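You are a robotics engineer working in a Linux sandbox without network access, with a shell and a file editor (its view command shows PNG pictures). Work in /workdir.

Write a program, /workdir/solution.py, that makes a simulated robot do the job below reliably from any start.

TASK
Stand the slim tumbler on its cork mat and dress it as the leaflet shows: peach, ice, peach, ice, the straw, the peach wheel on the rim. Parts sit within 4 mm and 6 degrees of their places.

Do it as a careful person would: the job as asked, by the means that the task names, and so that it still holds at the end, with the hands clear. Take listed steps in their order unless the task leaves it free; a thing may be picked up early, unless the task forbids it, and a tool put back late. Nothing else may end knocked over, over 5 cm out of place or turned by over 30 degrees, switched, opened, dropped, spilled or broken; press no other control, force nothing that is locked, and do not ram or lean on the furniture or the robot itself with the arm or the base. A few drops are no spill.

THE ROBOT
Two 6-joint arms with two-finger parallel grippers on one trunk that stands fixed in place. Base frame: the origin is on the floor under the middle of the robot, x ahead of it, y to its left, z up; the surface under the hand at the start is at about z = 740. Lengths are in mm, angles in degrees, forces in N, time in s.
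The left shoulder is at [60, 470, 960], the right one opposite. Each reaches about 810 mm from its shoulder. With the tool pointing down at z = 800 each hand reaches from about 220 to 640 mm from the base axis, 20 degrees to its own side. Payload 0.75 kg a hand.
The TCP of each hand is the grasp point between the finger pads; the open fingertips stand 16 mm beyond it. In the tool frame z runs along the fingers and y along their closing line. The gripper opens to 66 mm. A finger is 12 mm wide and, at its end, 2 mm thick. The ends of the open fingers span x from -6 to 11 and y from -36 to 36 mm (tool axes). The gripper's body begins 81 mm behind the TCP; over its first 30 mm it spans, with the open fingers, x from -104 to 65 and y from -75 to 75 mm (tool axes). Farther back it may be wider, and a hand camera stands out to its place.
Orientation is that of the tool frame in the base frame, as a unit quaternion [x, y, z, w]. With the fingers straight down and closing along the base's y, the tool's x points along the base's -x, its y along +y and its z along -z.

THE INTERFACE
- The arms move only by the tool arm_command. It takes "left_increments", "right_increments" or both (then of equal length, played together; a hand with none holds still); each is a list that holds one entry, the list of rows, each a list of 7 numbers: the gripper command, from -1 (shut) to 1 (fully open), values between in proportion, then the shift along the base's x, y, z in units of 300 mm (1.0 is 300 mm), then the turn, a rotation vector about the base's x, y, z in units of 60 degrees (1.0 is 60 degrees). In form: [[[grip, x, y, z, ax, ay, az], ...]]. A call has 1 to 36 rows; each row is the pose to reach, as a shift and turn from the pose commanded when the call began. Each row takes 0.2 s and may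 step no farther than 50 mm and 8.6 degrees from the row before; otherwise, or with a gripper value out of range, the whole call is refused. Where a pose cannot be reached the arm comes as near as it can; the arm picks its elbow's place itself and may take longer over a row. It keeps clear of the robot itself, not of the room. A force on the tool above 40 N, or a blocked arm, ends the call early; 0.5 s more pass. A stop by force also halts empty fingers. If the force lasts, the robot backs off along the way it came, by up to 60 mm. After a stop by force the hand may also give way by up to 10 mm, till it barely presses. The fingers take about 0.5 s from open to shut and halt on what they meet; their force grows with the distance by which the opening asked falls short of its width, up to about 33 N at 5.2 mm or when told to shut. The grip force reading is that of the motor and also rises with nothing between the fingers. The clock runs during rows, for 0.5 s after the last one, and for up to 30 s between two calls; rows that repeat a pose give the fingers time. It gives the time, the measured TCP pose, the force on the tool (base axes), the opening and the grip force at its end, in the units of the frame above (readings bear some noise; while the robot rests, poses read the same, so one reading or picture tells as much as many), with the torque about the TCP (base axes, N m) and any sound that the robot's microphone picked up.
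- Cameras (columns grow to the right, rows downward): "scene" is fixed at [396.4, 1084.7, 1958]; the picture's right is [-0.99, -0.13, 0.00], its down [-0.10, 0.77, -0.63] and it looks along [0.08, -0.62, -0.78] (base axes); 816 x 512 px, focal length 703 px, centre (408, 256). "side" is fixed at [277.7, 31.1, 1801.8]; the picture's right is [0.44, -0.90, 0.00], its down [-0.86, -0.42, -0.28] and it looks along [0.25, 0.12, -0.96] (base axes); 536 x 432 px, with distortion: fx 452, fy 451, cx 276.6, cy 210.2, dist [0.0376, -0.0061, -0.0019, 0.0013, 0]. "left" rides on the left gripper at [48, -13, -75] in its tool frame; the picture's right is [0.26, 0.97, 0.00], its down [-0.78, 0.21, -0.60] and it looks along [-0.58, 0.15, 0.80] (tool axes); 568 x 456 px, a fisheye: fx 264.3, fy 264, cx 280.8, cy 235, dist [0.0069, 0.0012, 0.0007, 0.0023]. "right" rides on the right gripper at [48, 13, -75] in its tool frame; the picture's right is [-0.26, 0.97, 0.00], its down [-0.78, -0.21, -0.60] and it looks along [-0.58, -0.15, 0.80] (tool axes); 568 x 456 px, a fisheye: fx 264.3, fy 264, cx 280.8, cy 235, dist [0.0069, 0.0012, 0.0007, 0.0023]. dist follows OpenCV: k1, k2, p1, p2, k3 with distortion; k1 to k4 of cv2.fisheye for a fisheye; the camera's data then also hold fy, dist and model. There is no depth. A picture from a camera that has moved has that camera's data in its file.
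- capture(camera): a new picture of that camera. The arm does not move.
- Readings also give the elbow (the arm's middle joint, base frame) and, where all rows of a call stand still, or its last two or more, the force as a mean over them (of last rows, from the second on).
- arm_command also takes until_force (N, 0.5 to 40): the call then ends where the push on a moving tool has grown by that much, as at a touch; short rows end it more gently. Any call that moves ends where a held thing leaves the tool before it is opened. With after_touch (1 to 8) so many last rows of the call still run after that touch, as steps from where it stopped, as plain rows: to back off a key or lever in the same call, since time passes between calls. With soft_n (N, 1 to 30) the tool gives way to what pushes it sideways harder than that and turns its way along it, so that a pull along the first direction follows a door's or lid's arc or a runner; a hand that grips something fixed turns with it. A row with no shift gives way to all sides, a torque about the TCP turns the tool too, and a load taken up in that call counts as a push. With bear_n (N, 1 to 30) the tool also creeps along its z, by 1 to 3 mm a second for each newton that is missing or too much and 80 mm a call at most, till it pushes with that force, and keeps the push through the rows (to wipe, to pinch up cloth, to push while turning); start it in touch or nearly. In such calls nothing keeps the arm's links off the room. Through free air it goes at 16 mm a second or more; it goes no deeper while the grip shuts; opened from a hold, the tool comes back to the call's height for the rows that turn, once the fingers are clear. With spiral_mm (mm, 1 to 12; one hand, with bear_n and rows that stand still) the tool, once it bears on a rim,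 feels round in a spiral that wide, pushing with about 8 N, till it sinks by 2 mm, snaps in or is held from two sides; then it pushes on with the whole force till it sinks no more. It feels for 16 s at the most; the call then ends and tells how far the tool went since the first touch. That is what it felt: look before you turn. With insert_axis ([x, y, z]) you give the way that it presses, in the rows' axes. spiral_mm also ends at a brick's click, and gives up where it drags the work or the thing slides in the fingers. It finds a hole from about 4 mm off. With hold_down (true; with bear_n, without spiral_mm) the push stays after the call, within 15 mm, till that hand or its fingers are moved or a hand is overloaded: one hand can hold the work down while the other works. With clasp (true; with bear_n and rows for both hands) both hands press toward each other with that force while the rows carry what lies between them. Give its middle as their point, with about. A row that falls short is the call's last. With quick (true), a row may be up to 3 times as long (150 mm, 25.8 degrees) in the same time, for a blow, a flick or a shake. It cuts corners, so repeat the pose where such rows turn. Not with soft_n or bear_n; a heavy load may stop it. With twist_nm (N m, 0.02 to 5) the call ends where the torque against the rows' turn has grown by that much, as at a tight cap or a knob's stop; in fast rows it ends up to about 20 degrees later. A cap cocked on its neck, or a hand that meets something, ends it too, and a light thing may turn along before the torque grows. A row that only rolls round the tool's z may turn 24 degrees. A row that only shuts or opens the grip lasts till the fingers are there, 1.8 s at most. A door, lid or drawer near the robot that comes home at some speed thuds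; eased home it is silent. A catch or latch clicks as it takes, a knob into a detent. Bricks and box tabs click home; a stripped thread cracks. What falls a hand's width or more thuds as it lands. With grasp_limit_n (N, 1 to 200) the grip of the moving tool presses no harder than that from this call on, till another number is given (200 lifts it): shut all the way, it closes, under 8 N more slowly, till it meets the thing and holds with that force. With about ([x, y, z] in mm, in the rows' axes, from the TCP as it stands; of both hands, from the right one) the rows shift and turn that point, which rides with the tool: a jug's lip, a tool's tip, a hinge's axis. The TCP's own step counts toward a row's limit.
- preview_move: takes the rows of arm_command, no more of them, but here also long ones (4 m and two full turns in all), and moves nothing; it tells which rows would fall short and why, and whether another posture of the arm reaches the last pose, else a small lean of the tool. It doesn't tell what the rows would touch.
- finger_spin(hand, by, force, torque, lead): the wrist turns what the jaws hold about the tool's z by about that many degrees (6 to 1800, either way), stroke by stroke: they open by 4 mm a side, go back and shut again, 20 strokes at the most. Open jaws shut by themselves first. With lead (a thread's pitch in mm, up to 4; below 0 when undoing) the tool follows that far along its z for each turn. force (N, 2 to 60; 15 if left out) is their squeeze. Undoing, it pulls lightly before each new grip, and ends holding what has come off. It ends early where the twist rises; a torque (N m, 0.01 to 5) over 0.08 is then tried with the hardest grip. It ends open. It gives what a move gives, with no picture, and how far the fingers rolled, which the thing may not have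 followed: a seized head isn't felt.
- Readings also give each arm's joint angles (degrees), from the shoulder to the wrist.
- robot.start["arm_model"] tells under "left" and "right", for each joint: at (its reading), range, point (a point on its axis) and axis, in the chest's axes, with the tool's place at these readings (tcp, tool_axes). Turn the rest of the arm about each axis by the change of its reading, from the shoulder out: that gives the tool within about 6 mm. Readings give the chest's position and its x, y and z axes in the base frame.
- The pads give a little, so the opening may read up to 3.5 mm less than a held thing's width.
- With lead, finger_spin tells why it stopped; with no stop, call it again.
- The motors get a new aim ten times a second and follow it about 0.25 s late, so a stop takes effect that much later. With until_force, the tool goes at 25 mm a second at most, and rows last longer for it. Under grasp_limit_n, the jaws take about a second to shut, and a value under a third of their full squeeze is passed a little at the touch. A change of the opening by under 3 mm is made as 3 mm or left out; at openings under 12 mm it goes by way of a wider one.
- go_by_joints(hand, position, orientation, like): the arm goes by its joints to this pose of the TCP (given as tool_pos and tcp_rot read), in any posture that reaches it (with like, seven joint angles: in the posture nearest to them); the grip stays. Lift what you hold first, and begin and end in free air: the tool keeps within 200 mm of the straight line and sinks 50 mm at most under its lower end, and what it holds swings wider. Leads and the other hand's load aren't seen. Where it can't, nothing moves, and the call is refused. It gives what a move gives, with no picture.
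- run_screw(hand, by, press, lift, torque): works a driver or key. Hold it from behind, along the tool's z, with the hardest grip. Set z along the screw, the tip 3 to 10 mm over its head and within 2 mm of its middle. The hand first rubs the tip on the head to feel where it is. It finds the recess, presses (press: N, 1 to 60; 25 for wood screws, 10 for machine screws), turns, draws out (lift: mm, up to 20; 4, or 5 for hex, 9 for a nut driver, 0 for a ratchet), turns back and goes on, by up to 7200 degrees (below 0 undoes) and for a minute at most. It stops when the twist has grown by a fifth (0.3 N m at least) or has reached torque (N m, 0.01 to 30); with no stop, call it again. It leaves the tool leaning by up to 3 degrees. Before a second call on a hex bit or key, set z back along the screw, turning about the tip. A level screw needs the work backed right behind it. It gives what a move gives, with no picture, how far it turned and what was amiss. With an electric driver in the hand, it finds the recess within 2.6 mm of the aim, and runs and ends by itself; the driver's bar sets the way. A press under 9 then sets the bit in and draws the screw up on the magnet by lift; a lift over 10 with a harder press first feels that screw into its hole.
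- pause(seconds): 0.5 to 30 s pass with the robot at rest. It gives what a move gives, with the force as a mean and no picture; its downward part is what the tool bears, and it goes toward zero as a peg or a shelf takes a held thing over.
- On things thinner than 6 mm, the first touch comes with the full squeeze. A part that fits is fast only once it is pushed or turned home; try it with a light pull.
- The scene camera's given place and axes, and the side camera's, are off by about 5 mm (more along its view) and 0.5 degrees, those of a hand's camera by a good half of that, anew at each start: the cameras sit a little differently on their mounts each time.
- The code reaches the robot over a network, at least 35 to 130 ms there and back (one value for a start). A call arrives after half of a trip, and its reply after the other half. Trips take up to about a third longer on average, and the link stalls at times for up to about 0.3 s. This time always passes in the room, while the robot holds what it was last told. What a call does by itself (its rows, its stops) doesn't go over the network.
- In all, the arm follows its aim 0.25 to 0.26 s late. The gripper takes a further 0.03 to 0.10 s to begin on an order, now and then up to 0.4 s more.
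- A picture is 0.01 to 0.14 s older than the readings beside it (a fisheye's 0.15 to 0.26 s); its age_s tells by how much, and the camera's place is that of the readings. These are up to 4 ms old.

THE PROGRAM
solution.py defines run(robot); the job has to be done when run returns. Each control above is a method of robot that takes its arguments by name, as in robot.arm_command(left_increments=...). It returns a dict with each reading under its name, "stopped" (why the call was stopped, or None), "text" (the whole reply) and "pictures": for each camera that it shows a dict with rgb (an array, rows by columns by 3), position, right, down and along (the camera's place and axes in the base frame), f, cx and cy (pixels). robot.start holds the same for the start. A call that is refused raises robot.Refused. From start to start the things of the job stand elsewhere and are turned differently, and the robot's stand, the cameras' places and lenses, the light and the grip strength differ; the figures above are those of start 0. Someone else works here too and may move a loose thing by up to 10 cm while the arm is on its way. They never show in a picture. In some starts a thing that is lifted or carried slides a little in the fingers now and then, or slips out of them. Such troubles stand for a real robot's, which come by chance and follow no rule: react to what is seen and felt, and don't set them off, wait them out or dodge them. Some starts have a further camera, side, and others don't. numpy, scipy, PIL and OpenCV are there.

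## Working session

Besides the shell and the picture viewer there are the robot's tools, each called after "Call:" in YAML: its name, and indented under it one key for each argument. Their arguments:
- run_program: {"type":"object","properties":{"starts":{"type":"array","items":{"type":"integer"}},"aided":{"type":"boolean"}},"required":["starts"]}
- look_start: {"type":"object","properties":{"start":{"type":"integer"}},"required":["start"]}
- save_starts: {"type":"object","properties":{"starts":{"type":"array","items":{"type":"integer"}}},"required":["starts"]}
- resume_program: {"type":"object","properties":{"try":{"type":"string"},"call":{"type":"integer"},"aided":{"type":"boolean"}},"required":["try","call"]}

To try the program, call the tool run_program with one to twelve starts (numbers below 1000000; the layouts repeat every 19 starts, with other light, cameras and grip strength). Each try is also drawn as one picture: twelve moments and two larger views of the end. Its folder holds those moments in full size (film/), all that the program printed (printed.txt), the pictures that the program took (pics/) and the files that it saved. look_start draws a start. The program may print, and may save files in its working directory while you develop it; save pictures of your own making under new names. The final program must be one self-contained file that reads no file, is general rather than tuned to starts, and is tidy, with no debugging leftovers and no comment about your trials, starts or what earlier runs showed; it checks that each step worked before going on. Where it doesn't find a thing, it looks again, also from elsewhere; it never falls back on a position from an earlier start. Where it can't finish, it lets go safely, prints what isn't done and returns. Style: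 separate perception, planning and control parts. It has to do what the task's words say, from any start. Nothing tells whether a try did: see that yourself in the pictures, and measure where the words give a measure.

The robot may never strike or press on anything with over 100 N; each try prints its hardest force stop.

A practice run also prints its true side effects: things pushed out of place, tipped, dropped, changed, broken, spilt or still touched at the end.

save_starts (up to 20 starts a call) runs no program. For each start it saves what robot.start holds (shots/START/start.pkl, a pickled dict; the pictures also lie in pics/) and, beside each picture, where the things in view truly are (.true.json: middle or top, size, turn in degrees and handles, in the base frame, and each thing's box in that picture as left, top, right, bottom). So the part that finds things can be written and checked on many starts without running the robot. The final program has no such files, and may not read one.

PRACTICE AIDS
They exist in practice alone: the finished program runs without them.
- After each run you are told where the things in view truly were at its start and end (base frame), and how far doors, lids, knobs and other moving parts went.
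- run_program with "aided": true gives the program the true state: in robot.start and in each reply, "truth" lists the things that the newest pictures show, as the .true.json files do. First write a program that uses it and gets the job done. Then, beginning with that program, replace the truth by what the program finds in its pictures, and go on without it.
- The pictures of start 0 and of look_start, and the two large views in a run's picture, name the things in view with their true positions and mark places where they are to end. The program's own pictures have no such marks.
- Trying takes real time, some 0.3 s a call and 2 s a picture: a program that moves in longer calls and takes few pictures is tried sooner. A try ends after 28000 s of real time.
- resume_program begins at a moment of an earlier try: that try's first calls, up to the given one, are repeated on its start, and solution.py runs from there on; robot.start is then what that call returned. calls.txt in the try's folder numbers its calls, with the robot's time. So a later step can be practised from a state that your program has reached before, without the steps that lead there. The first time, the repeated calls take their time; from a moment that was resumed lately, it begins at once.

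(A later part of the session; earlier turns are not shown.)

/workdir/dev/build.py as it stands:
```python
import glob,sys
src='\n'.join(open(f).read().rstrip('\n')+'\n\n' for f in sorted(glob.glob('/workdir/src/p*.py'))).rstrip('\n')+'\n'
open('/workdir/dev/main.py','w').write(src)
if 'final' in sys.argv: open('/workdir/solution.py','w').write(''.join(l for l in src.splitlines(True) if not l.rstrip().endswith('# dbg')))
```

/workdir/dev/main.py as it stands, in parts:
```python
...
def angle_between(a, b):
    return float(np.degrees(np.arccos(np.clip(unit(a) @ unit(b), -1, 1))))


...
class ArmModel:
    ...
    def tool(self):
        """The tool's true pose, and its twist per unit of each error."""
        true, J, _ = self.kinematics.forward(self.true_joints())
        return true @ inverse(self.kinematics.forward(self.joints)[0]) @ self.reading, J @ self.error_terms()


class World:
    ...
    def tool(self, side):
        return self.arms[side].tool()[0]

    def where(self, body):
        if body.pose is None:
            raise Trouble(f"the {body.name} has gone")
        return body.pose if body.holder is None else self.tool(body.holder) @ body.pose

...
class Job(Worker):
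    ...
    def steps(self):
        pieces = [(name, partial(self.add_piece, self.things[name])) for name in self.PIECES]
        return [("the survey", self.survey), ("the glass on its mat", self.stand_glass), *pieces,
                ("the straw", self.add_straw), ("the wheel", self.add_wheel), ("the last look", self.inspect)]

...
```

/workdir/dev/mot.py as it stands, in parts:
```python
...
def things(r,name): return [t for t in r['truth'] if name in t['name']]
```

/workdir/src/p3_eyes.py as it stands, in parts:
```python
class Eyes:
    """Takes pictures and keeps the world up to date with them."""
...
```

```bash
cd /workdir && sed -n 1,342p src/p6_job.py
```

```text
# ======================================================================================
# The job: finding, taking and carrying
# ======================================================================================

@dataclass
class Grip:
    """How a thing is taken."""
    opening: float          # of the fingers on their way in
    width: float            # of the thing between them
    depth: float            # how far the thing stands out over the pads
    force: float = None     # to shut the fingers with; none for a pinch

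    @property
    def raised(self):
        """How far the pads lie over the middle of a cube."""
        return self.width / 2 - self.depth


class Worker:
    """The skills that the steps share."""
    HOMES = {PEACH: "board", WHEEL: "board", ICE: "pan", STRAW: "stand"}
    CLOSE_VIEWS = [(140, 25, 0), (110, 30, 30), (110, 30, -30)]     # height, lean, swing
    LOOKOUTS = {"left": [(540, 310), (450, 90), (560, 520), (620, 130), (400, 300), (400, 520), (580, 700),
                         (400, 720), (720, 480), (680, 290), (320, 160)],
                "right": [(520, -110), (420, -200), (420, 0), (660, -130)]}
    PARKING = {"left": (400, 480), "right": (400, -340)}

    def __init__(self, robot):
        self.robot = robot
        self.world = World(robot.start)
        self.eyes = Eyes(robot, self.world)
        self.arms = {side: Arm(robot, self.world, side) for side in SIDES}
        self.left, self.right = self.arms["left"], self.arms["right"]
        self.things, self.where, self.place = self.world.things, self.world.where, self.world.place
        self.fixed_cameras = [camera for camera in self.world.cameras if camera not in SIDES]
        self.done, self.doubts, self.attempt = set(), {}, 0

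    def park(self, arm):
        point = np.array([*self.PARKING[arm.side], 1010.0])
        goal = hand_at(point, arm.plan.outward(point), 15)
        if length(twist_between(arm.tool, goal)) > 30:
            arm.travel(goal)

    def survey(self):
        """Takes stock with the fixed cameras and from over the middle of the table."""
        large = [self.things[name] for name in ("glass", "mat", "board", "pan", "stand")]
        for camera in self.fixed_cameras:
            self.eyes.look(camera, self.world.develop(camera, self.robot.start["pictures"][camera]))
            for thing in large:
                if thing.pose is None:
                    self.eyes.spot(thing)
        self.park(self.right)
        self.view(self.left, np.array([*self.LOOKOUTS["left"][0], TABLE]), 290)

    def view(self, arm, point, height, lean=15.0, swing=0.0):
        """Looks at a place with a hand's camera, and drops from the world what is plainly not there.

        The right hand sees the left side of the table too poorly to judge it.
        """
        load = self.world.load(arm.side)
        if load is None:
            arm.opening = FULL_WIDTH
        elif load.kind is STRAW:
            height = max(height, GLASS_HEIGHT + STRAW_LENGTH + 10)
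        arm.travel(arm.plan.view(point * [1, 1, 0] + TABLE * UP, height, lean, swing))
        for thing, seen in self.eyes.look(arm.side).items():
            judged = arm is self.left or length((self.place(thing) - point)[:2]) < 130
            if seen is False and judged and thing.holder is None and thing.fit.visible > 0.8 and thing not in self.done:
                print("gone", thing.name, round(thing.fit.support, 2))  # dbg
                self.world.lose(thing)

    def find(self, thing):
        """Searches from one viewpoint after another till the thing's place is known."""
        if thing.pose is None and not any(self.search(thing)):
            raise Trouble(f"the {thing.name} is not to be found")

    def search(self, thing):
        arm = self.right if thing.kind in (STAND, STRAW) else self.left
        small, last = thing.kind in self.HOMES, None if thing.last_pose is None else thing.last_pose[:3, 3]
        if small:
            home = self.things[self.HOMES[thing.kind]]
            for height, lean, swing in self.CLOSE_VIEWS:
                self.find(home)
                self.view(arm, self.place(home), height + 110 * (thing.kind is STRAW), lean, swing)
                if home.pose is not None:
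                    self.spot_contents(home)
                yield thing.pose is not None
        elif last is not None:
            yield self.eyes.spot(thing, around(last, 130))
        if last is not None:
            self.view(arm, last, 200 if small else 290)
            yield self.eyes.spot(thing, around(last, 160))
        for point in self.LOOKOUTS[arm.side]:
            for camera in () if small else self.fixed_cameras:
                self.eyes.look(camera)
                yield self.eyes.spot(thing)
            yield self.look_out(arm, point, thing, 200 if small and arm is self.left else 290)
        if thing.kind in (PEACH, ICE):
            yield self.search_right_side(thing)

    def look_out(self, arm, point, thing, height):
        """Looks for a thing round a point, from another side with each try."""
        point = np.array([*point, TABLE])
        self.view(arm, point, height, swing=(0, 0, 30, -30)[self.attempt % 4])
        return self.eyes.spot(thing, around(point, 200) if thing.kind in self.HOMES else WORK_AREA)

    def search_right_side(self, piece):
        """Looks with the right hand, from over the straw's top, for a piece that has slid across the table."""
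        self.park(self.left)
        found = any(self.look_out(self.right, point, piece, 235) for point in self.LOOKOUTS["right"])
        self.park(self.right)
        return found

    def spot_contents(self, home):
        """Bright light pales the fruit. A pale find will do for the last one on the board, or if all else fails."""
        pale = home.kind is BOARD and (self.things["peach 2"] in self.done or self.attempt > 2)
        least = Eyes.LIKELY if pale else Eyes.SURE
        for name in ("wheel", "peach 1", "peach 2", "ice 1", "ice 2", "straw"):
            thing, point = self.things[name], self.place(home)
            if self.HOMES[thing.kind] == home.name and thing.pose is None and thing not in self.done:
                if thing.kind is STRAW:
                    self.eyes.spot_at(thing, pose(point + (STRAW.height - STAND.height) * UP), [3, 3, 0.3, 2, 2, 0])
                else:
                    self.eyes.spot(thing, around(point, 1.4 * home.kind.radius), self.world.ground(point), least)

    def miss(self, thing):
        if thing.holder is None:
            self.world.lose(thing)
        raise Trouble(f"the {thing.name} is not where it was")

    def verify(self, thing, seen):
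        """Fails if a thing was missing in a picture, unless it has been found at this place since such a doubt."""
        if seen[thing] is False and length(self.place(thing) - self.doubts.get(thing, 0)) > 8:
            self.doubts[thing] = self.place(thing)
            self.miss(thing)

    def confirm(self, arm, thing):
        self.verify(thing, self.eyes.look(arm.side))

    def take(self, arm, thing, choose, grip):
        """Comes in to the hand's pose that choose gives, and shuts the fingers.

        The hand comes down from above, but to the straw along the fingers, which keeps it in sight.
        """
        def backed(distance):
            T = self.where(thing) @ grasp
            return shifted(T, distance * (-T[:3, 2] if thing.kind is STRAW else UP))

        grasp = inverse(self.where(thing)) @ choose()
        arm.opening = FULL_WIDTH
        arm.travel(arm.plan.within_reach(backed(grip.depth + 70)))
        self.world.loosen(thing.span, [1.5, 1.5, 0, 0, 0, 0])
        self.confirm(arm, thing)
        if not grip.force:
            arm.prime()
        arm.opening = grip.opening
        grasp = inverse(self.where(thing)) @ choose()
        for distance in (grip.depth + 35, grip.depth + 12, 0):
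            arm.slide(backed(distance), 14.0)
            if distance < grip.depth + 20:
                arm.settle(backed(distance))
            self.confirm(arm, thing)
        arm.settle(backed(0), across=1.0, down=1.5, angle=1.0)
        held = inverse(arm.tool) @ self.where(thing)
        if grip.force:
            arm.shut(grip.force)
        else:
            arm.pinch(grip.width)
        print("took", thing.name, "off", (held @ grasp)[:3, 3], "width", arm.width)  # dbg
        if not (-5 < arm.width - grip.width < 3 and arm.bears(0.4)):
            arm.open(grip.opening)
            arm.slide(backed(grip.depth + 12), 14.0)
            self.miss(thing)
        self.world.put(thing, centred(held, thing.kind), [0.8, 0.5, 0.8, 0.7, 1.0, 1.0], arm.side)
        arm.held_width = arm.width
        if thing.kind is STRAW:
            self.eyes.stripes = None
            self.check_load(arm)

    def check_load(self, arm, target=None):
        """Measures how the load lies in the fingers now, and where the thing is that it goes to."""
        thing = self.world.load(arm.side)
        lever = thing.pose[:3, 3] - PAD
        self.world.loosen(thing.span, [0.05 if thing.kind is STRAW else 0.4, 0.1, 0.6, 0.2, 0.7, 0.2], lever)
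        seen = self.eyes.look(arm.side)
        if (arm.width < 0.6 * arm.held_width
                or thing.kind in (WHEEL, STRAW) and not (self.eyes.shows_load(thing) and arm.bears(0.25))):
            self.world.lose(thing)
            raise Trouble(f"the {thing.name} has slipped out of the fingers")
        if seen[thing] is False and thing.kind is not ICE and self.eyes.spot_slid(thing):
            seen = self.eyes.look(arm.side)
        self.verify(target, seen)

    def set_down(self, arm, near):
        """Lowers the load onto a free place of the table near a point, and lets go."""
        thing = self.world.load(arm.side)
        height = TABLE + 1 - thing.kind.bulk[:, 2].min()
        points = np.array(list(itertools.product(range(400, 640, 40), range(-200, 640, 40), [height])))
        options = [(length((point - near)[:2]) / 20 + abs(swing) / 10,
                    holding(thing.pose, pose(point), arm.plan.outward(point) + swing))
                   for point in points for swing in (0, -30, 30)]
        goal = arm.plan.choose(options, FULL_WIDTH)
        arm.travel(shifted(goal, 20 * UP), level=thing.kind is GLASS, step=14.0)
        arm.reach(goal, 6.0)
        arm.open()
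        self.world.put(thing, shifted(goal @ thing.pose, -UP), [3, 3, 1, 0.15, 0.15, 5])
        arm.rise(75, 14.0)

    def recover(self):
        """Finds out what the hands still hold."""
        for arm in self.arms.values():
            with suppress(Trouble):
                if self.world.load(arm.side) is not None:
                    self.check_load(arm)
            if self.world.load(arm.side) is None and arm.opening < 15:
                arm.open(arm.width + 10)

    def withdraw(self):
        """Empties the hands and takes them clear."""
        for arm in self.arms.values():
            with suppress(Trouble):
                if self.world.load(arm.side) is not None:
                    self.set_down(arm, arm.tool[:3, 3])
                arm.open()
                self.park(arm)


# ======================================================================================
# The job: its steps
# ======================================================================================

class Job(Worker):
    TRIES = 8
    PIECES = ("peach 1", "ice 1", "peach 2", "ice 2")
    PIECE_GRIPS = {PEACH: Grip(40, PEACH_SIDE, 11, force=3),
                   ICE: Grip(48, ICE_SIDE, 18, force=5)}    # squeezed hard, ice shoots away when it slips
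    GLASS_GRIP = Grip(FULL_WIDTH, 2 * GLASS_RADIUS, 44, force=32)
    STRAW_GRIP = Grip(40, 2 * STRAW_RADIUS, 12)
    WHEEL_GRIP = Grip(30, WHEEL_THICKNESS, 13)

    def __init__(self, robot):
        super().__init__(robot)
        self.glass, self.mat, self.straw, self.wheel = (self.things[n] for n in ("glass", "mat", "straw", "wheel"))
        self.filled, self.obstacles, self.leeway = 0.0, [], 7.0

    def seat(self):
        return self.place(self.mat) + (GLASS_HEIGHT - MAT_RECESS) * UP

    def take_glass(self):
        """Grips the glass deeply, in case it slides. A straw that may stand in it leaves less room for that."""
        arm, glass, seat = self.left, self.glass, self.seat
        grip = self.GLASS_GRIP if self.straw.last_pose is None else replace(self.GLASS_GRIP, depth=28)

        def choose():
            point, heading = self.place(glass) - grip.depth * UP, arm.plan.outward(seat())
            options = [(abs(lean - 20) / 3 + abs(swing) / 10 + arm.plan.strain(hand_at(seat(), heading, lean)),
                        hand_at(point, arm.plan.outward(point) + swing, lean))
                       for lean in range(10, 50, 5) for swing in (-30, -15, 0, 15, 30)]
            return arm.plan.choose(options, FULL_WIDTH, [glass])

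        self.find(glass)
        self.take(arm, glass, choose, grip)
        arm.rise(26, 10.0)

    def stand_glass(self):
        arm, glass, mat, seat = self.left, self.glass, self.mat, self.seat

        def over_seat(height):
            heading = arm.plan.outward(seat())      # the held glass hangs with its foot a little toward the robot
            return holding(glass.pose, pose(seat() + height * UP + 1.5 * direction(heading)), heading)

        self.find(mat)
        if glass.holder is None:
            self.take_glass()
        self.check_load(arm)
        riders = [thing for thing in (self.straw, self.wheel) if self.left_at_glass(thing)]
        for thing in riders:
            self.world.loosen(thing.span, [4, 4, 1, 1, 1, 3])
        away = (self.place(glass) - seat()) * [1, 1, 0]
        short_of_mat = shifted(over_seat(22), 88 * unit(away))
        if length(away) > 100 and arm.plan.clearance(short_of_mat, arm.width, riders) > 10:
            arm.travel(short_of_mat, level=True, step=14.0, gap=10.0, ignore=riders)
            self.check_load(arm)        # a glass that has slid down would push the mat away
        arm.travel(over_seat(22), level=True, step=14.0, gap=10.0, ignore=riders)
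        for height in (14, 9, 9):
            self.check_load(arm, mat)
            self.world.measure_foot(self.eyes.picture)
            arm.reach(over_seat(height), 8.0)
        arm.reach(over_seat(3.5), 3.0)
        arm.slide(over_seat(-1.5), 3.0)
        foot = placed(self.where(glass), -GLASS_HEIGHT * UP)
        arm.open()
        self.world.put(glass, pose([*foot[:2], seat()[2]]), [2, 2, 1, 0.15, 0.15, 0])
        self.world.loosen(mat.span, [1.5, 1.5, 0, 0, 0, 0])
        for height in (16, 60):
            arm.rise(height, 14.0)
            self.confirm(arm, glass)
            self.world.measure_foot(self.eyes.picture)
        if self.filled and not riders:
            self.look_into_glass()
            self.eyes.note_inside()
        print("glass offset", self.place(glass) - seat())  # dbg
        if self.glass_offset() > 1.8 + 0.3 * self.attempt:
            raise Trouble("the glass is not in the middle of its mat")

    def find_glass(self):
        """Finds the glass, and stands it back in the middle of its mat if it has moved."""
        self.find(self.glass)
        allowed = 4.5 if self.left_at_glass(self.straw) else 3.2 + 0.15 * self.attempt
        if not any(map(self.world.load, SIDES)) and self.glass_offset() > allowed:
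            self.view(self.left, self.place(self.mat), 290)
            if self.glass_offset() > allowed:
                self.stand_glass()
        elif self.glass.holder is not None:
            self.stand_glass()

    def glass_offset(self):
        self.find(self.mat)
        return length((self.place(self.glass) - self.seat())[:2])

    def left_at_glass(self, thing):
        """Whether the thing was let go of, or last seen, at the glass."""
        T = thing.last_pose if thing.pose is None else thing.pose
        return thing.holder is None and T is not None and length(T[:2, 3] - self.place(self.glass)[:2]) < 70

    def look_into_glass(self, aside=0.0):
        if self.world.load("left") is None:
            self.left.opening = FULL_WIDTH
        self.left.travel(self.left.plan.view_down(self.place(self.glass) + 120 * UP + aside))
        self.confirm(self.left, self.glass)

    def has_landed(self, piece):
        """Looks for the piece in the glass, and notes how it lies. Its fall may have shifted the glass."""
        self.world.loosen(self.glass.span, [1, 1, 0, 0, 0, 0])
        self.look_into_glass()
        T = self.eyes.spot_in_glass(piece, GLASS_DEPTH - self.filled - 15)
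        if T is not None:
            self.filled += 30.5
            self.obstacles.append((placed(T, piece.kind.shape), 1.5 if piece.kind is ICE else 0.0))
            self.done.add(piece)
        return T is not None
```

```bash
cd /workdir && cat src/p5_control.py && cat src/p3_eyes.py
```

```text
# ======================================================================================
# Control
# ======================================================================================

class Arm:
    """Drives one arm. Its joints stick, so each command leads the way that a joint is going."""
    PLAY = np.array([0.10, 0.84, 0.33, 0.0, 0.0, 0.0])      # the lead that a joint needs to move
    MOST_ROWS = 34

    def __init__(self, robot, world, side):
        self.robot, self.world, self.side = robot, world, side
        self.plan, self.model = Planner(world, side), world.arms[side]
        self.opening, self.held_width = FULL_WIDTH, 0.0
        self.forget_command()

    @property
    def tool(self):
        return self.world.tool(self.side)

    @property
    def width(self):
        return self.model.width

    def forget_command(self):
        self.command, self.lead = self.model.joints.copy(), np.zeros(6)

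    def play(self, joints):
        T, _, points = self.model.kinematics.forward(joints)
        reach = length((placed(T, [0, 0, -100]) - points[1])[:2])
        return self.PLAY * [1, reach / 525, 1, 1, 1, 1]

    def send(self, commands, **options):
        """Plays joint commands as rows. Returns why the call was stopped, or None."""
        forward = self.model.kinematics.forward
        start = forward(self.command)[0]
        steps = [twist_between(start, forward(q)[0]) / ([300] * 3 + [60] * 3) for q in commands]
        rows = [[float(self.opening / 33 - 1), *map(float, step)] for step in steps]
        try:
            reply = self.robot.arm_command(**{self.side + "_increments": [rows]}, **options)
        except self.robot.Refused as refusal:
            raise Trouble(f"a move was refused: {refusal}")
        self.world.read(reply)
        self.command = commands[-1]
        if reply["stopped"]:
            self.forget_command()
        return reply["stopped"]

    def follow(self, path, rest=2, **options):
        """Moves along a path of true joint angles, then rests for some rows."""
        joints, command, commands = self.plan.present(), self.command, []
        for following in path:
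            step, play = following - joints, self.play(following)
            lead = np.clip(self.lead + step * play / 0.025, -play, play)
            command = command + step + lead - self.lead
            commands.append(command)
            joints, self.lead = following, lead
        commands += [command] * rest
        for first in range(0, len(commands), self.MOST_ROWS):
            stopped = self.send(commands[first:first + self.MOST_ROWS], **options)
            if stopped:
                raise Trouble(f"the {self.side} arm was stopped: {stopped}")

    def slide(self, goal, step=26.0, **options):
        self.follow(self.plan.line(self.plan.present(), goal, step), **options)

    def rise(self, height, step=26.0):
        self.slide(self.plan.within_reach(shifted(self.tool, height * UP)), step)

    def travel(self, goal, **options):
        self.follow(self.plan.route(goal, max(self.width, self.opening), **options))

    def settle(self, goal, across=0.6, down=1.2, angle=0.6, tries=7):
        """Corrects the pose till it is at the goal, asking a little less with each try."""
        for attempt in range(tries):
            error = twist_between(self.tool, goal) / (1 + 0.15 * attempt)
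            if length(error[:2]) < across and abs(error[2]) < down and length(error[3:]) < angle:
                return
            self.slide(goal, 10.0, rest=1)

    def reach(self, goal, step=10.0):
        self.slide(goal, step)
        self.settle(goal)

    def wait(self, seconds):
        self.world.read(self.robot.pause(seconds=seconds))

    def open(self, width=FULL_WIDTH, **options):
        self.opening = min(width, FULL_WIDTH)
        self.send([self.command] * 2, **options)

    def bears(self, force):
        """Whether the fingers press harder than this. Readings are taken till their noise leaves no doubt."""
        readings = [self.model.squeeze]
        while len(readings) < 8 and abs(np.mean(readings) - force) < 0.55 / np.sqrt(len(readings)):
            self.send([self.command])
            readings.append(self.model.squeeze)
        return np.mean(readings) > force

    def shut(self, force):
        """Shuts the fingers with this force at most."""
        self.opening = 0.0
        self.send([self.command] * 3, grasp_limit_n=force)
        for _ in range(6):
            before = self.width
            self.send([self.command] * 2)
            if abs(self.width - before) < 0.3:
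                break

    def prime(self):
        """Readies the empty fingers for a pinch.

        Under 10 mm they move in steps of 2 mm. They land as far over an even width as twice the
        fraction of their opening, so they close on nothing till that is well short of the next one.
        """
        for _ in range(30):
            self.open(16, grasp_limit_n=200)
            print("prime", self.width)  # dbg
            if 0.45 < self.width % 1 < 0.75:
                break
            self.open(8)

    def pinch(self, width):
        """Closes on a thin, soft thing that shutting would crush, by asking for hardly less than its width."""
        asked = width - 0.15
        for attempt in range(8):
            self.open(16)
            self.open(asked)
            print("pinch", round(asked, 2), self.width, self.model.squeeze)  # dbg
            if self.bears(max(0.9 - 0.1 * attempt, 0.5)) or self.width < 0.8 * width:
                break
            asked = np.clip(self.width + 0.2, 0.9 * width, asked)
class Eyes:
    """Takes pictures and keeps the world up to date with them."""
    SURE, LIKELY = 0.42, 0.28       # the least scores of a find

    def __init__(self, robot, world):
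        self.robot, self.world = robot, world
        self.picture, self.calibrated = None, set()
        self.last_inside, self.stripes = None, None

    def capture(self, camera):
        data = self.robot.capture(camera=camera)["pictures"][camera]
        self.picture = self.world.develop(camera, data)
        if camera in SIDES and camera not in self.calibrated and self.world.calibrate_mount(self.picture):
            self.calibrated.add(camera)
        return self.picture

    def look(self, camera, picture=None):
        """Measures the known things in a new picture, the large ones first. Returns which of them it shows."""
        self.picture = picture or self.capture(camera)
        things = [thing for thing in self.world.known()
                  if thing.kind is not ICE or length(self.world.place(thing) - self.picture.eye) < 300]
        seen = defaultdict(lambda: None, self.world.observe(self.picture, things))
        straw = self.world.things["straw"]
        if straw.holder is not None and camera in SIDES and seen[straw] is not False:
            self.track_straw(straw)
        return seen

    def spot(self, thing, area=WORK_AREA, ground=TABLE, least=SURE):
        """Searches the last picture for a thing and, if it is there, takes it into the world."""
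        world, picture, kind = self.world, self.picture, thing.kind
        hidden = world.hidden(picture, thing)
        taken = [world.place(other) for other in world.known() if other.kind.channel == kind.channel]
        for score, T in candidates(picture, kind, ground + kind.height, area, hidden):
            if (score > least and all(length(T[:2, 3] - place[:2]) > 20 for place in taken)
                    and self.is_real(kind, T[:3, 3], hidden)):
                ray = T[:3, 3] - picture.eye
                T = shifted(T, ray * (world.ground(T[:3, 3]) + kind.height - T[2, 3]) / ray[2])
                tilt = 1.5 if kind is ICE else 0.3
                world.put(thing, T, [25, 25, 0.5, tilt, tilt, 8 if kind.period else 0])
                if world.measure(picture, thing, search=False):
                    return True
                thing.pose = None
        return False

    def is_real(self, kind, point, hidden):
        """Rules out look-alikes.

        The stand is off the mat, whose cork has its colour. A stray piece has bare table round it,
        unlike the leaflet's drawings or the grain of the mat.
        """
        world, picture, mat = self.world, self.picture, self.world.things["mat"]
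        if kind is STAND:
            return mat.pose is not None and length((point - world.place(mat))[:2]) > MAT.radius + STAND.radius
        if kind not in (PEACH, ICE) or world.ground(point) != TABLE:
            return True
        bases = np.zeros_like(hidden)
        for base in world.known():
            if base.kind in (MAT, BOARD, PAN):
                picture.cover(bases, placed(base.pose, base.kind.shape), 3)
        uv = picture.pixels(point * [1, 1, 0] + ring(2 * kind.radius, TABLE))
        seen = nearest(hidden | bases | picture.region(point + 1.3 * kind.shape, 2), uv) == 0
        bare = seen & nearest((picture.channel("warm") < 25) & ~picture.clipped, uv)
        print("real?", point, round(seen.mean(), 2), round(bare.mean(), 2))  # dbg
        return bare.mean() > max(0.3, 0.87 * seen.mean()) and not nearest(bases, picture.pixels(point))

    def spot_at(self, thing, T, spreads):
        """Searches the last picture for a thing near a pose."""
        self.world.put(thing, T, spreads)
        if not self.world.measure(self.picture, thing):
            thing.pose = None
        return thing.pose is not None

    def spot_slid(self, load):
        """Searches the last picture for a held thing that has slid down or swivelled between the pads."""
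        world, held = self.world, load.pose
        down = -UP @ world.tool(load.holder)[:3, :3]
        for slide in (0, 12, 24, 36) if load.kind is GLASS else (0,):
            world.put(load, shifted(held, slide * down), np.zeros(6), load.holder)
            world.loosen(load.span, [5, 0.5, 8, 2, 8, 2], load.pose[:3, 3] - PAD)
            if world.measure(self.picture, load):
                print("slid?", load.name, slide, round(load.fit.support, 2), twist_between(held, load.pose))  # dbg
                return True
        print("slid?", load.name, False)  # dbg
        load.pose = held
        return False

    def spot_in_glass(self, piece, depth):
        """Finds the piece that is new in the last picture, which looks down into the glass.

        Returns its pose from the middle of the rim, or None.
        """
        picture, rim, kind = self.picture, self.world.place(self.world.things["glass"]), piece.kind
        marks = ring(GLASS_BORE, -120, 8)
        if self.last_inside is not None:
            earlier, earlier_rim = self.last_inside
            picture.compare(earlier, rim + marks, earlier_rim + marks)
        if kind is ICE:
            kind = replace(kind, channel="change", level=35)
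        hidden = picture.blind | 1 - picture.region(rim + ring(GLASS_BORE - 1, -18), 0)
        score, T = best_turn(picture, kind, rim - depth * UP, [4, 4, 1.5, 6, 6, 8], hidden)
        print("in glass", piece.name, round(score, 2), T is not None and (T[:3, 3] - rim, round(wrapped(bearing(T[:3, 0]), 90))))  # dbg
        if score < (0.12 if piece.kind is ICE else 0.38):
            return None
        region = picture.region(placed(T, kind.shape), 0) > 0
        if self.last_inside is not None and picture.channel("change")[region].mean() < 24:
            return None     # ice over a peach looks like a peach
        self.note_inside()
        return shifted(T, -rim)

    def note_inside(self):
        """Keeps the last picture, which looks down into the glass, to tell a new piece by."""
        self.last_inside = self.picture, self.world.place(self.world.things["glass"])

    def spot_straw_in_glass(self, straw):
        """Searches the last picture, which looks down into the glass, for the straw that stands in it."""
        rim, wall = self.world.place(self.world.things["glass"]), GLASS_BORE - STRAW_RADIUS
        stances = itertools.product((wall, wall - 3), wall - np.arange(0, 9, 2), range(-45, 46, 2))
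        ends = [(ring(low, -GLASS_DEPTH, 180), np.roll(ring(high, 0, 180), twist, axis=0))
                for low, high, twist in stances]
        tips, tops = (rim + np.vstack(points) for points in zip(*ends))
        axes = unit(tops - tips)
        along = STRAW_LENGTH - np.arange(2, 5 * STRIPE_PITCH, 2.0)
        scores = abs(self.picture.stripes(tips, axes, along))
        likely = np.argsort(-scores)[:600]
        tips, axes = tips[likely], axes[likely]
        across = unit(np.cross(axes, self.picture.eye - tips))
        best = np.argmax(sum(abs(self.picture.stripes(tips + k * across, axes, along)) for k in (-2.5, 0, 2.5)))
        T = pose(tips[best] + STRAW_LENGTH / 2 * axes[best], turn_onto(UP, axes[best]))
        print("straw in glass", round(scores.max(), 2), round(angle_between(axes[best], UP), 1), T[:3, 3] - rim)  # dbg
        if scores.max() < 0.08:
            return False
        self.world.put(straw, T, [1.2, 1.2, 0.3, 0, 0, 0])
        self.world.loosen(straw.span, [0, 0, 0, 1.5, 1.5, 0], T[:3, 3] - tips[best])
        self.world.measure(self.picture, straw, search=False)
        return True

    def shows_load(self, thing):
        """Whether the last picture has the held straw or wheel next to the pads."""
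        picture, T = self.picture, self.world.where(thing)
        if thing.kind is STRAW:
            along = placed(inverse(thing.pose), PAD)[2] - 10 - np.arange(STRIPE_PITCH)
            print("load", thing.name, round(abs(picture.stripes(T[:3, 3], T[:3, 2], along)), 2))  # dbg
            return abs(picture.stripes(T[:3, 3], T[:3, 2], along)) > 0.08
        region = picture.region(placed(T, thing.kind.shape), 0) > picture.blind
        return region.any() and picture.shown(thing.kind)[region].mean() > 0.3

    def track_straw(self, straw):
        """Corrects the held straw by its stripes: its lean toward the camera, and its slide in the fingers."""
        world, picture = self.world, self.picture
        tool, T = world.tool(straw.holder), world.where(straw)
        pads = placed(tool, PAD)
        gripped = placed(inverse(T), pads)[2]
        along = np.arange(STRAW_LENGTH / 2 - 10, 6 - STRAW_LENGTH / 2, -0.5)
        points = placed(T, along[:, None] * UP)
        sunk = world.inside("glass", points)
        clear = (nearest(picture.blind, picture.pixels(points)) == 0) & (abs(along - gripped) > 5) & ~sunk
        if sunk.any():
            off = (placed(T, STRAW_TIP) - world.place(world.things["glass"])) * [1, 1, 0]
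            beyond_wall = max(length(off) - (GLASS_BORE - STRAW_RADIUS), 0)
            T = swung(T, pads, np.degrees(beyond_wall / (gripped + STRAW_LENGTH / 2)) * np.cross(UP, unit(off)))
        elif picture.camera == "left" and clear.sum() > 150:
            axis = unit(np.cross(picture.eye - pads, T[:3, 2]))
            T = max((swung(T, pads, angle * axis) for angle in np.arange(-6, 6, 0.1)),
                    key=lambda T: abs(picture.stripes(T[:3, 3], T[:3, 2], along[clear])))
        below = along[clear & (along < gripped)][:76]
        if picture.camera == straw.holder and len(below) > 30:
            stripes = picture.stripes(T[:3, 3], T[:3, 2], below)
            self.stripes = self.stripes or stripes
            likely = 3.5 if sunk.any() else -3.5
            slid = np.angle(stripes / self.stripes) * STRIPE_PITCH / (2 * np.pi)
            T = T @ pose((likely + wrapped(slid - likely, STRIPE_PITCH)) * UP)
        straw.pose = inverse(tool) @ T
```

```bash
cd /workdir && ls runs/118_start120 runs/118_start120/film && ls runs/118_start120/pics | grep png | head -50 && cat dev/pics.py dev/res.sh dev/stub.py && cat dev/x_s108.py
```

```text
runs/118_start120:
calls.txt
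film
film.png
pics
printed.txt
solution.py

runs/118_start120/film:
00_0s.png
01_74s.png
02_115s.png
03_174s.png
04_208s.png
05_258s.png
06_279s.png
07_306s.png
08_323s.png
09_357s.png
10_369s.png
11_389s.png
000_left.png
000_right.png
000_scene.png
000_side.png
004_left.png
007_left.png
009_left.png
011_left.png
014_left.png
018_left.png
021_left.png
022_left.png
024_left.png
030_left.png
041_left.png
056_left.png
058_left.png
061_left.png
063_left.png
065_left.png
072_left.png
075_left.png
076_scene.png
078_left.png
081_left.png
088_left.png
092_left.png
097_left.png
099_left.png
104_left.png
110_left.png
122_left.png
124_left.png
125_scene.png
126_side.png
128_left.png
129_scene.png
130_side.png
132_left.png
133_scene.png
134_side.png
136_left.png
137_scene.png
138_side.png
140_left.png
141_scene.png
142_side.png
144_left.png
145_scene.png
146_side.png
"""pics.py RUNFOLDER FROM TO [cams] [cols] -> tmp/a.png"""
import cv2,glob,sys,numpy as np
a=sys.argv; cams=a[4].split(',') if len(a)>4 else ['left','right']; cols=int(a[5]) if len(a)>5 else 5
fs=[f for f in sorted(glob.glob(f'/workdir/runs/{a[1]}/pics/*.png')) if int(a[2])<=int(f.split('/')[-1][:3])<=int(a[3]) and any(c in f.split('/')[-1] for c in cams)]
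w=1700//cols; ims=[]
for f in fs:
    im=cv2.resize(cv2.imread(f),(w,w*4//5),interpolation=cv2.INTER_AREA); cv2.putText(im,f.split('/')[-1][:-4],(5,20),0,0.6,(0,255,0),2); ims.append(im)
print(len(ims))
while len(ims)%cols: ims.append(np.zeros_like(ims[0]))
cv2.imwrite('/workdir/tmp/a.png',np.vstack([np.hstack(ims[i:i+cols]) for i in range(0,len(ims),cols)]))
#!/bin/bash
# res.sh RUNFOLDER CALL FIRST [LAST]
cat > /workdir/solution.py <<F
import sys; sys.path.insert(0,'/workdir/dev')
import harness
def run(robot): harness.run(robot,harness.resumer('/workdir/runs/$1/state_$2.pkl',$3,${4:-99}))
F
import sys; sys.path.insert(0,'/workdir/dev')
import harness
def run(robot): harness.run(robot,harness.with_states)
import harness, numpy as np
def make(state,tries=None):
  def entry(r):
    import main as m
    job=harness.load_state(m,r,state); W=job.world; W.read(r.start)
    for a in job.arms.values(): a.forget_command()
    for n in job.PIECES: W.lose(job.things[n]); job.done.add(job.things[n])
    W.lose(job.things['stand']); job.filled=122; W.loosen(job.glass.span,[2,2,0,0,0,0]); job.straw.last_pose=m.pose(job.place(job.glass)+[-20,0,-50]); W.lose(job.straw)
    job.straw.last_pose=m.pose(job.place(job.glass)+[-20,0,-50])
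    def truth(j):
        T={t['name']:t for t in r.capture(camera='left')['truth']}; s=T.get('striped straw'); g=T.get('slim sugared tumbler')
        return (np.subtract(s['centre'],g['centre']).tolist(),s['tilt']) if s and g else None
    def ends(j):
        T=j.where(j.straw); g=j.place(j.glass); f=lambda p:f"r{m.length((p-g)[:2]):.0f} a{m.bearing(p-g):.0f}"
        return 'tip '+f(m.placed(T,m.STRAW_TIP))+' rim '+f(m.placed(T,m.STRAW_TIP+146*m.UP))+f' lean {m.angle_between(T[:3,2],m.UP):.1f} to {m.bearing(T[:3,2]):.0f}'
    rel,lean=m.Job.release_straw,m.Job.straw_lean
    def release(j):
        if j.straw.pose is not None: print('held',ends(j),'hand',round(m.heading_of(j.left.tool)),truth(j))
        rel(j)
    def straw_lean(j):
        v=lean(j); print('  free',ends(j),truth(j)); return v
    m.Job.release_straw,m.Job.straw_lean=release,straw_lean
    try: job.right_straw()
    finally: m.Job.release_straw,m.Job.straw_lean=rel,lean
  return entry
```

```bash
cd /workdir && python - <<'E'
import cv2,numpy as np
fs=['030','041','056','058','061','072','075','088','092']
ims=[]
for f in fs:
    im=cv2.imread(f'runs/118_start120/pics/{f}_left.png'); cv2.putText(im,f,(5,20),0,0.6,(0,255,0),2); ims.append(im)
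cv2.imwrite('tmp/a.png',np.vstack([np.hstack(ims[i:i+3]) for i in range(0,9,3)]))
E
cat dev/harness.py
```

```text
import sys, pickle, shutil, traceback, time, numpy as np, builtins
np.set_printoptions(precision=1,suppress=True,linewidth=190)
QUIET=False
class Stop(BaseException): pass
class Rec:
    def __init__(s,robot): s.r=robot; s.start=robot.start; s.Refused=robot.Refused; s.log=[]
    def __getattr__(s,name):
        def call(**kw):
            try: rep=getattr(s.r,name)(**kw)
            except s.Refused as e: s.log.append((name,kw,('refused',str(e)))); raise
            s.log.append((name,kw,rep))
            if rep.get('stopped'): print('  STOP',rep['stopped'])
            return rep
        return call
def run(robot,entry=None):
    shutil.copy('/workdir/dev/main.py','main_used.py')
    import main
    r=Rec(robot); pr=builtins.print; t0=time.process_time()
    dbg=open('dbg.txt','w')
    def p(*a,**k):
        pr(f'[{len(r.log)}]',*a,file=dbg,flush=True)
        if not QUIET and 'staged.' not in str(a[0]) and str(a[0]).startswith(('Try','Not','slid')): pr(f'[{len(r.log)}]',*a,**k)
    main.print=p
    try: (entry or main.run)(r)
    except Stop: pass
    except Exception: traceback.print_exc(limit=-3,file=sys.stdout)
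    finally:
        pr('calls',len(r.log),'pics',sum(l[0]=='capture' for l in r.log),'cpu',round(time.process_time()-t0))
        pickle.dump((r.start,r.log),open('log.pkl','wb'))

KINDS='MAT GLASS BOARD PAN STAND PEACH ICE WHEEL STRAW'.split()
def save_state(m,job,path):
    class P(pickle.Pickler):
        def persistent_id(s,o):
            if o is job.robot: return 'robot'
            if isinstance(o,m.Kind):
                for k in KINDS:
                    if o is getattr(m,k): return k
    pic=job.eyes.picture; job.eyes.picture=None
    P(open(path,'wb')).dump(job); job.eyes.picture=pic
def load_state(m,robot,path):
    class U(pickle.Unpickler):
        def persistent_load(s,k): return robot if k=='robot' else getattr(m,k)
    return U(open(path,'rb')).load()
def with_states(r):
    import main as m
    orig=m.Job.complete
    def complete(job,step):
        ok=orig(job,step); save_state(m,job,f'state_{len(r.log)}.pkl'); return ok
    m.Job.complete=complete
    try: m.run(r)
    finally: m.Job.complete=orig
def resumer(path,first,last=99,prep=None):
    def entry(r):
        import main as m
        job=load_state(m,r,path); open('resume.txt','w').write(repr((path,first,last)))
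        steps=job.steps; job.steps=lambda:steps()[first:last]
        if prep: prep(m,job)
        orig=m.Job.complete
        def complete(j,step):
            ok=orig(j,step); s=j.__dict__.pop('steps'); save_state(m,j,f'state_{len(r.log)}.pkl'); j.steps=s; return ok
        m.Job.complete=complete
        try: job.run()
        finally: m.Job.complete=orig
    return entry
```

View /workdir/tmp/a.png

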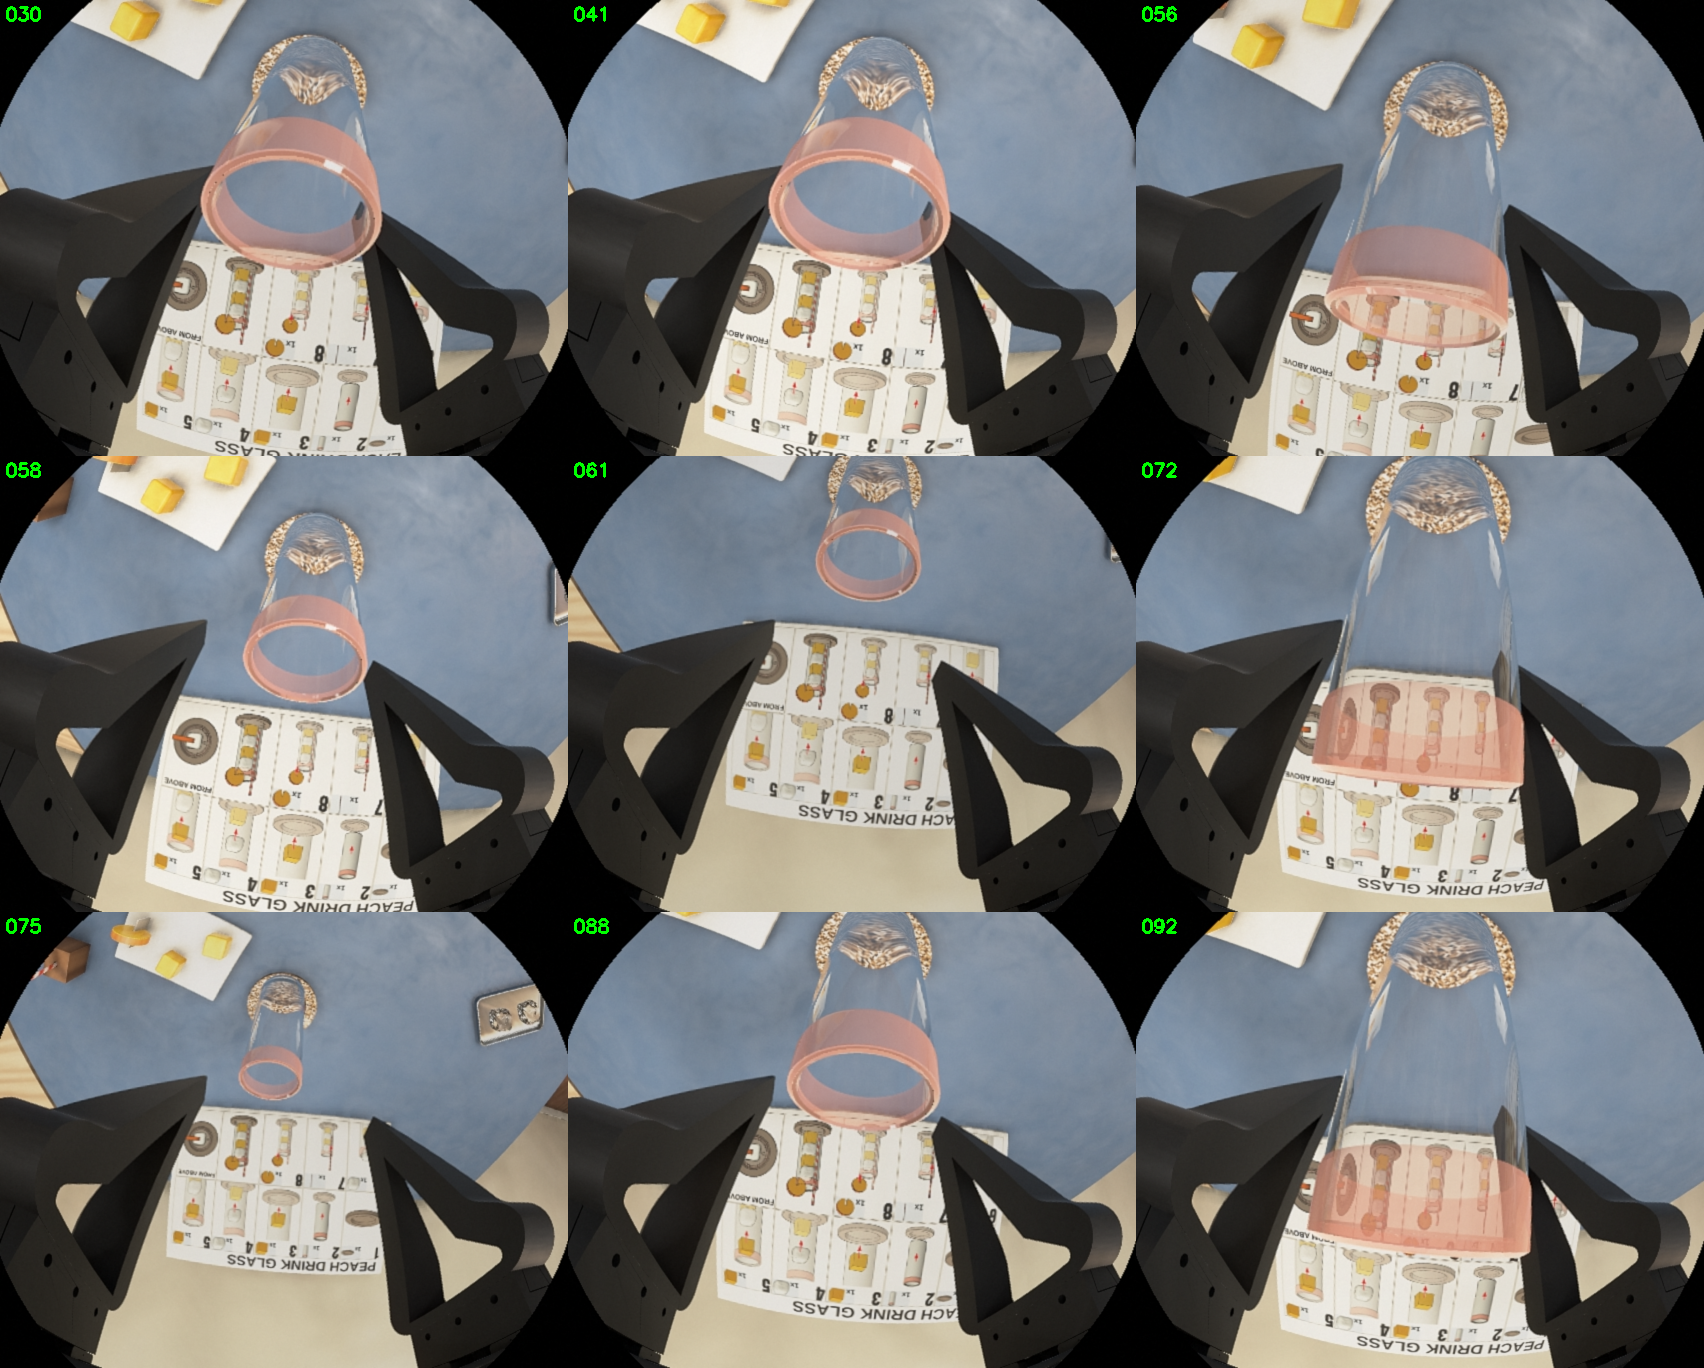

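```bash
cd /workdir && python - <<'E'
import cv2,numpy as np,glob
fs=[('120',f) for f in ['011','014','018','021','022','024','097','099','104','110','122','124']]
g=sorted(glob.glob('runs/118_start121/pics/0[0-5]*_left.png'))[4:12]
ims=[]
for s,f in fs:
    im=cv2.imread(f'runs/118_start{s}/pics/{f}_left.png'); cv2.putText(im,s+' '+f,(5,30),0,0.9,(0,255,0),2); ims.append(im)
for f in g:
    im=cv2.imread(f); cv2.putText(im,'121 '+f[-12:-9],(5,30),0,0.9,(0,255,0),2); ims.append(im)
ims=[cv2.resize(i,(400,321),interpolation=cv2.INTER_AREA) for i in ims]
cv2.imwrite('tmp/a.png',np.vstack([np.hstack(ims[i:i+4]) for i in range(0,20,4)]))
E
```

```text
(no output)
```

View /workdir/tmp/a.png

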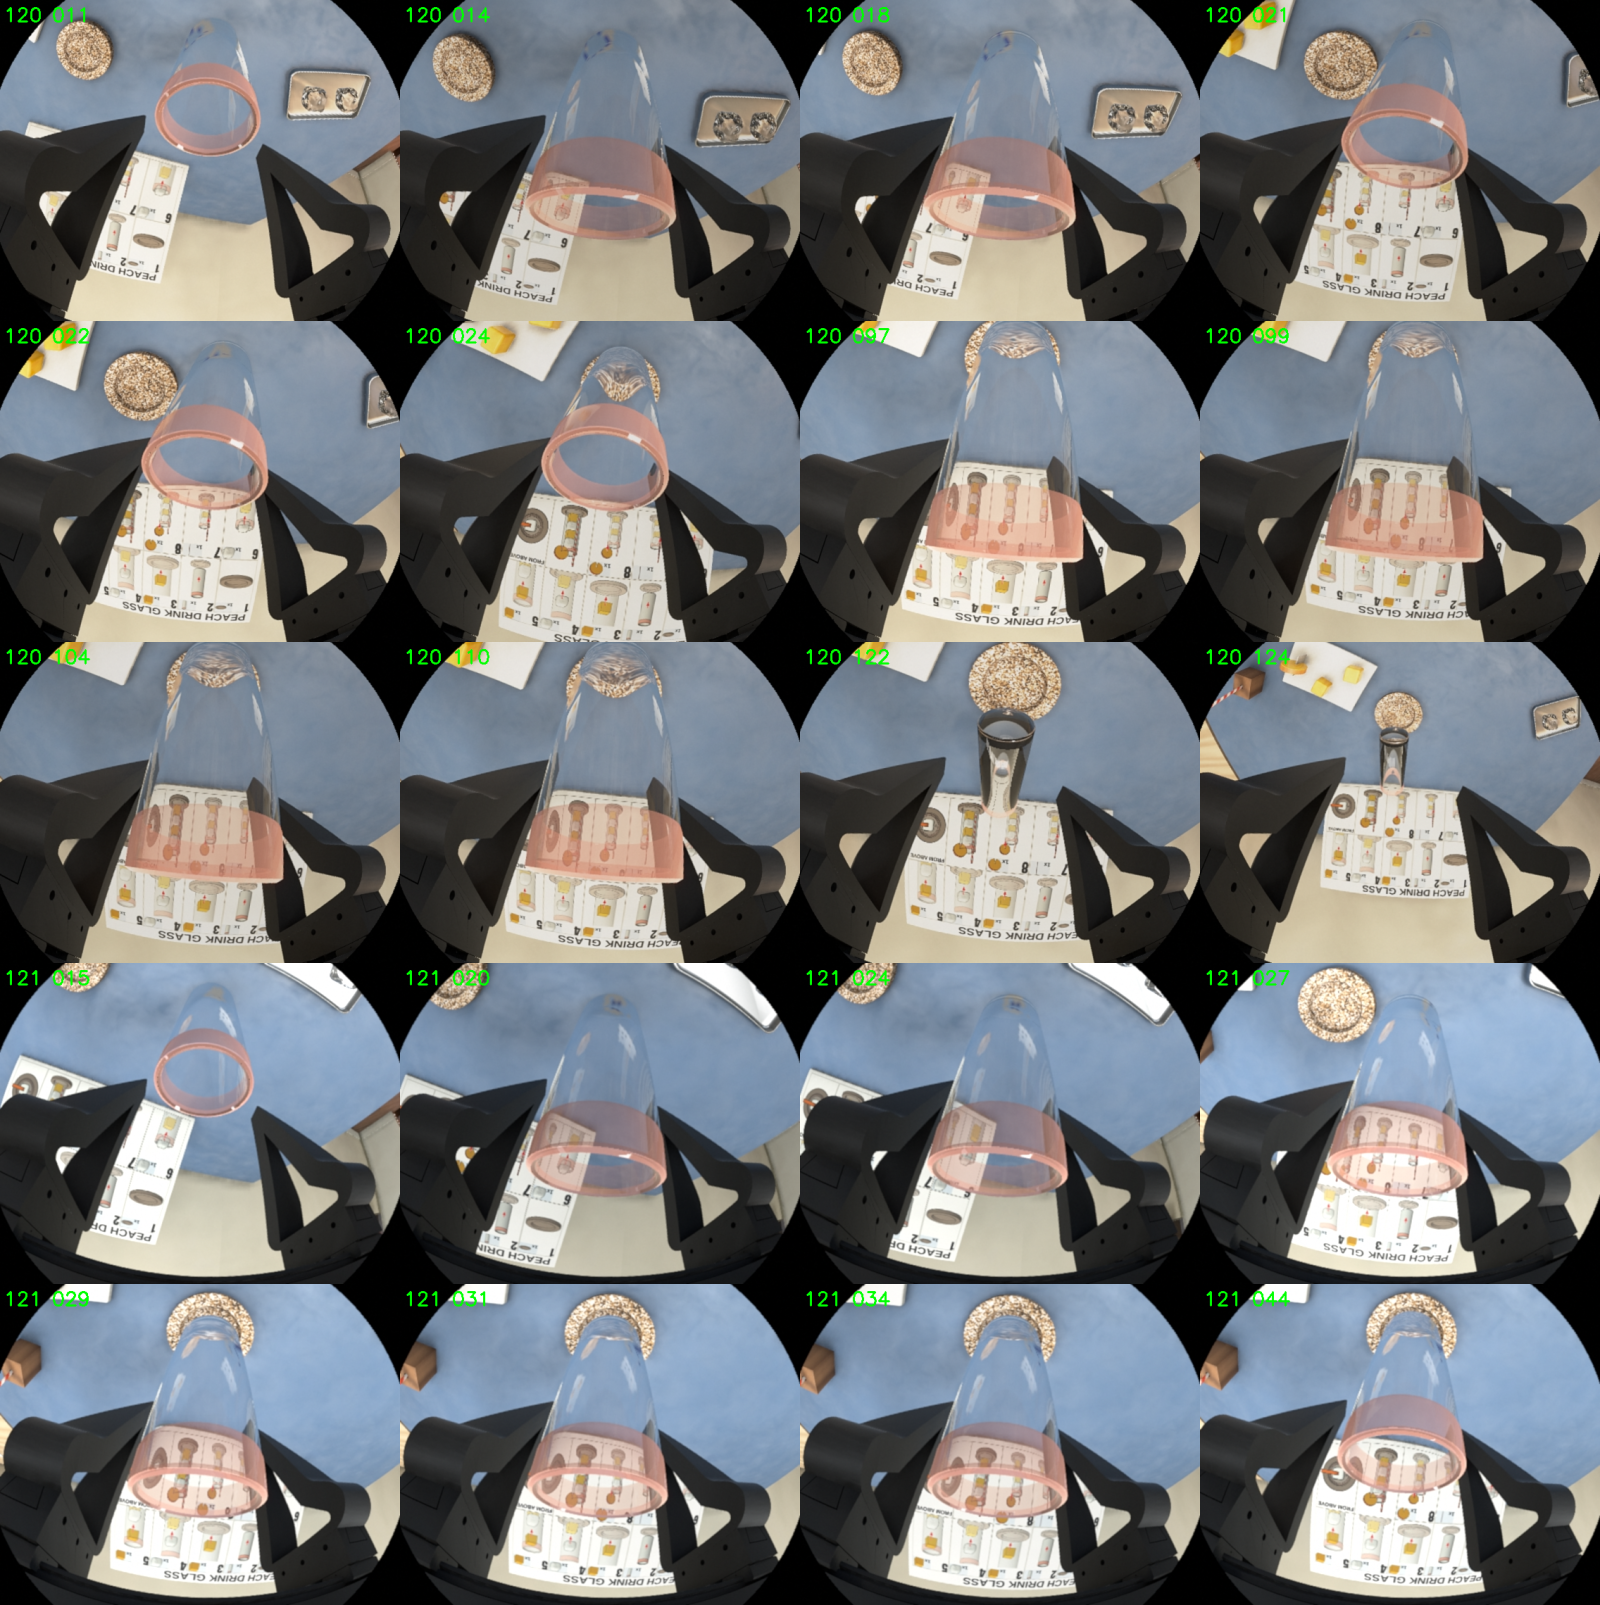

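```bash
cd /workdir && python dev/build.py && cat > dev/x_g120.py <<'E'
import harness, numpy as np
def entry(r):
    import main as m
    job=m.Job(r); steps=job.steps; job.steps=lambda:steps()[:2]
    look=m.Eyes.look
    def lk(e,camera,picture=None):
        seen=look(e,camera,picture); W=e.world; g=W.things['glass']
        if camera=='left' and g.pose is not None:
            tr={t['name']:t for t in r.log[-1][2].get('truth',[])}.get('slim sugared tumbler')
            T=W.where(g); tool=W.tool('left')
            m.print('  look',seen[g],g.holder,'est rim',T[:3,3],'axis',T[:2,2]*57.3,'tool',tool[:3,3],'lean',round(m.angle_between(tool[:3,2],-m.UP)),'true',tr and (tr['centre'],tr.get('tilt')),'sup',g.fit and round(g.fit.support,2))
        return seen
    m.Eyes.look=lk
    m.Job.TRIES=4
    try: job.run()
    finally: m.Eyes.look=look
E
cat > solution.py <<'E'
import sys; sys.path.insert(0,'/workdir/dev')
import harness, x_g120
def run(robot): harness.run(robot,x_g120.entry)
E
```

```text
(no output)
```

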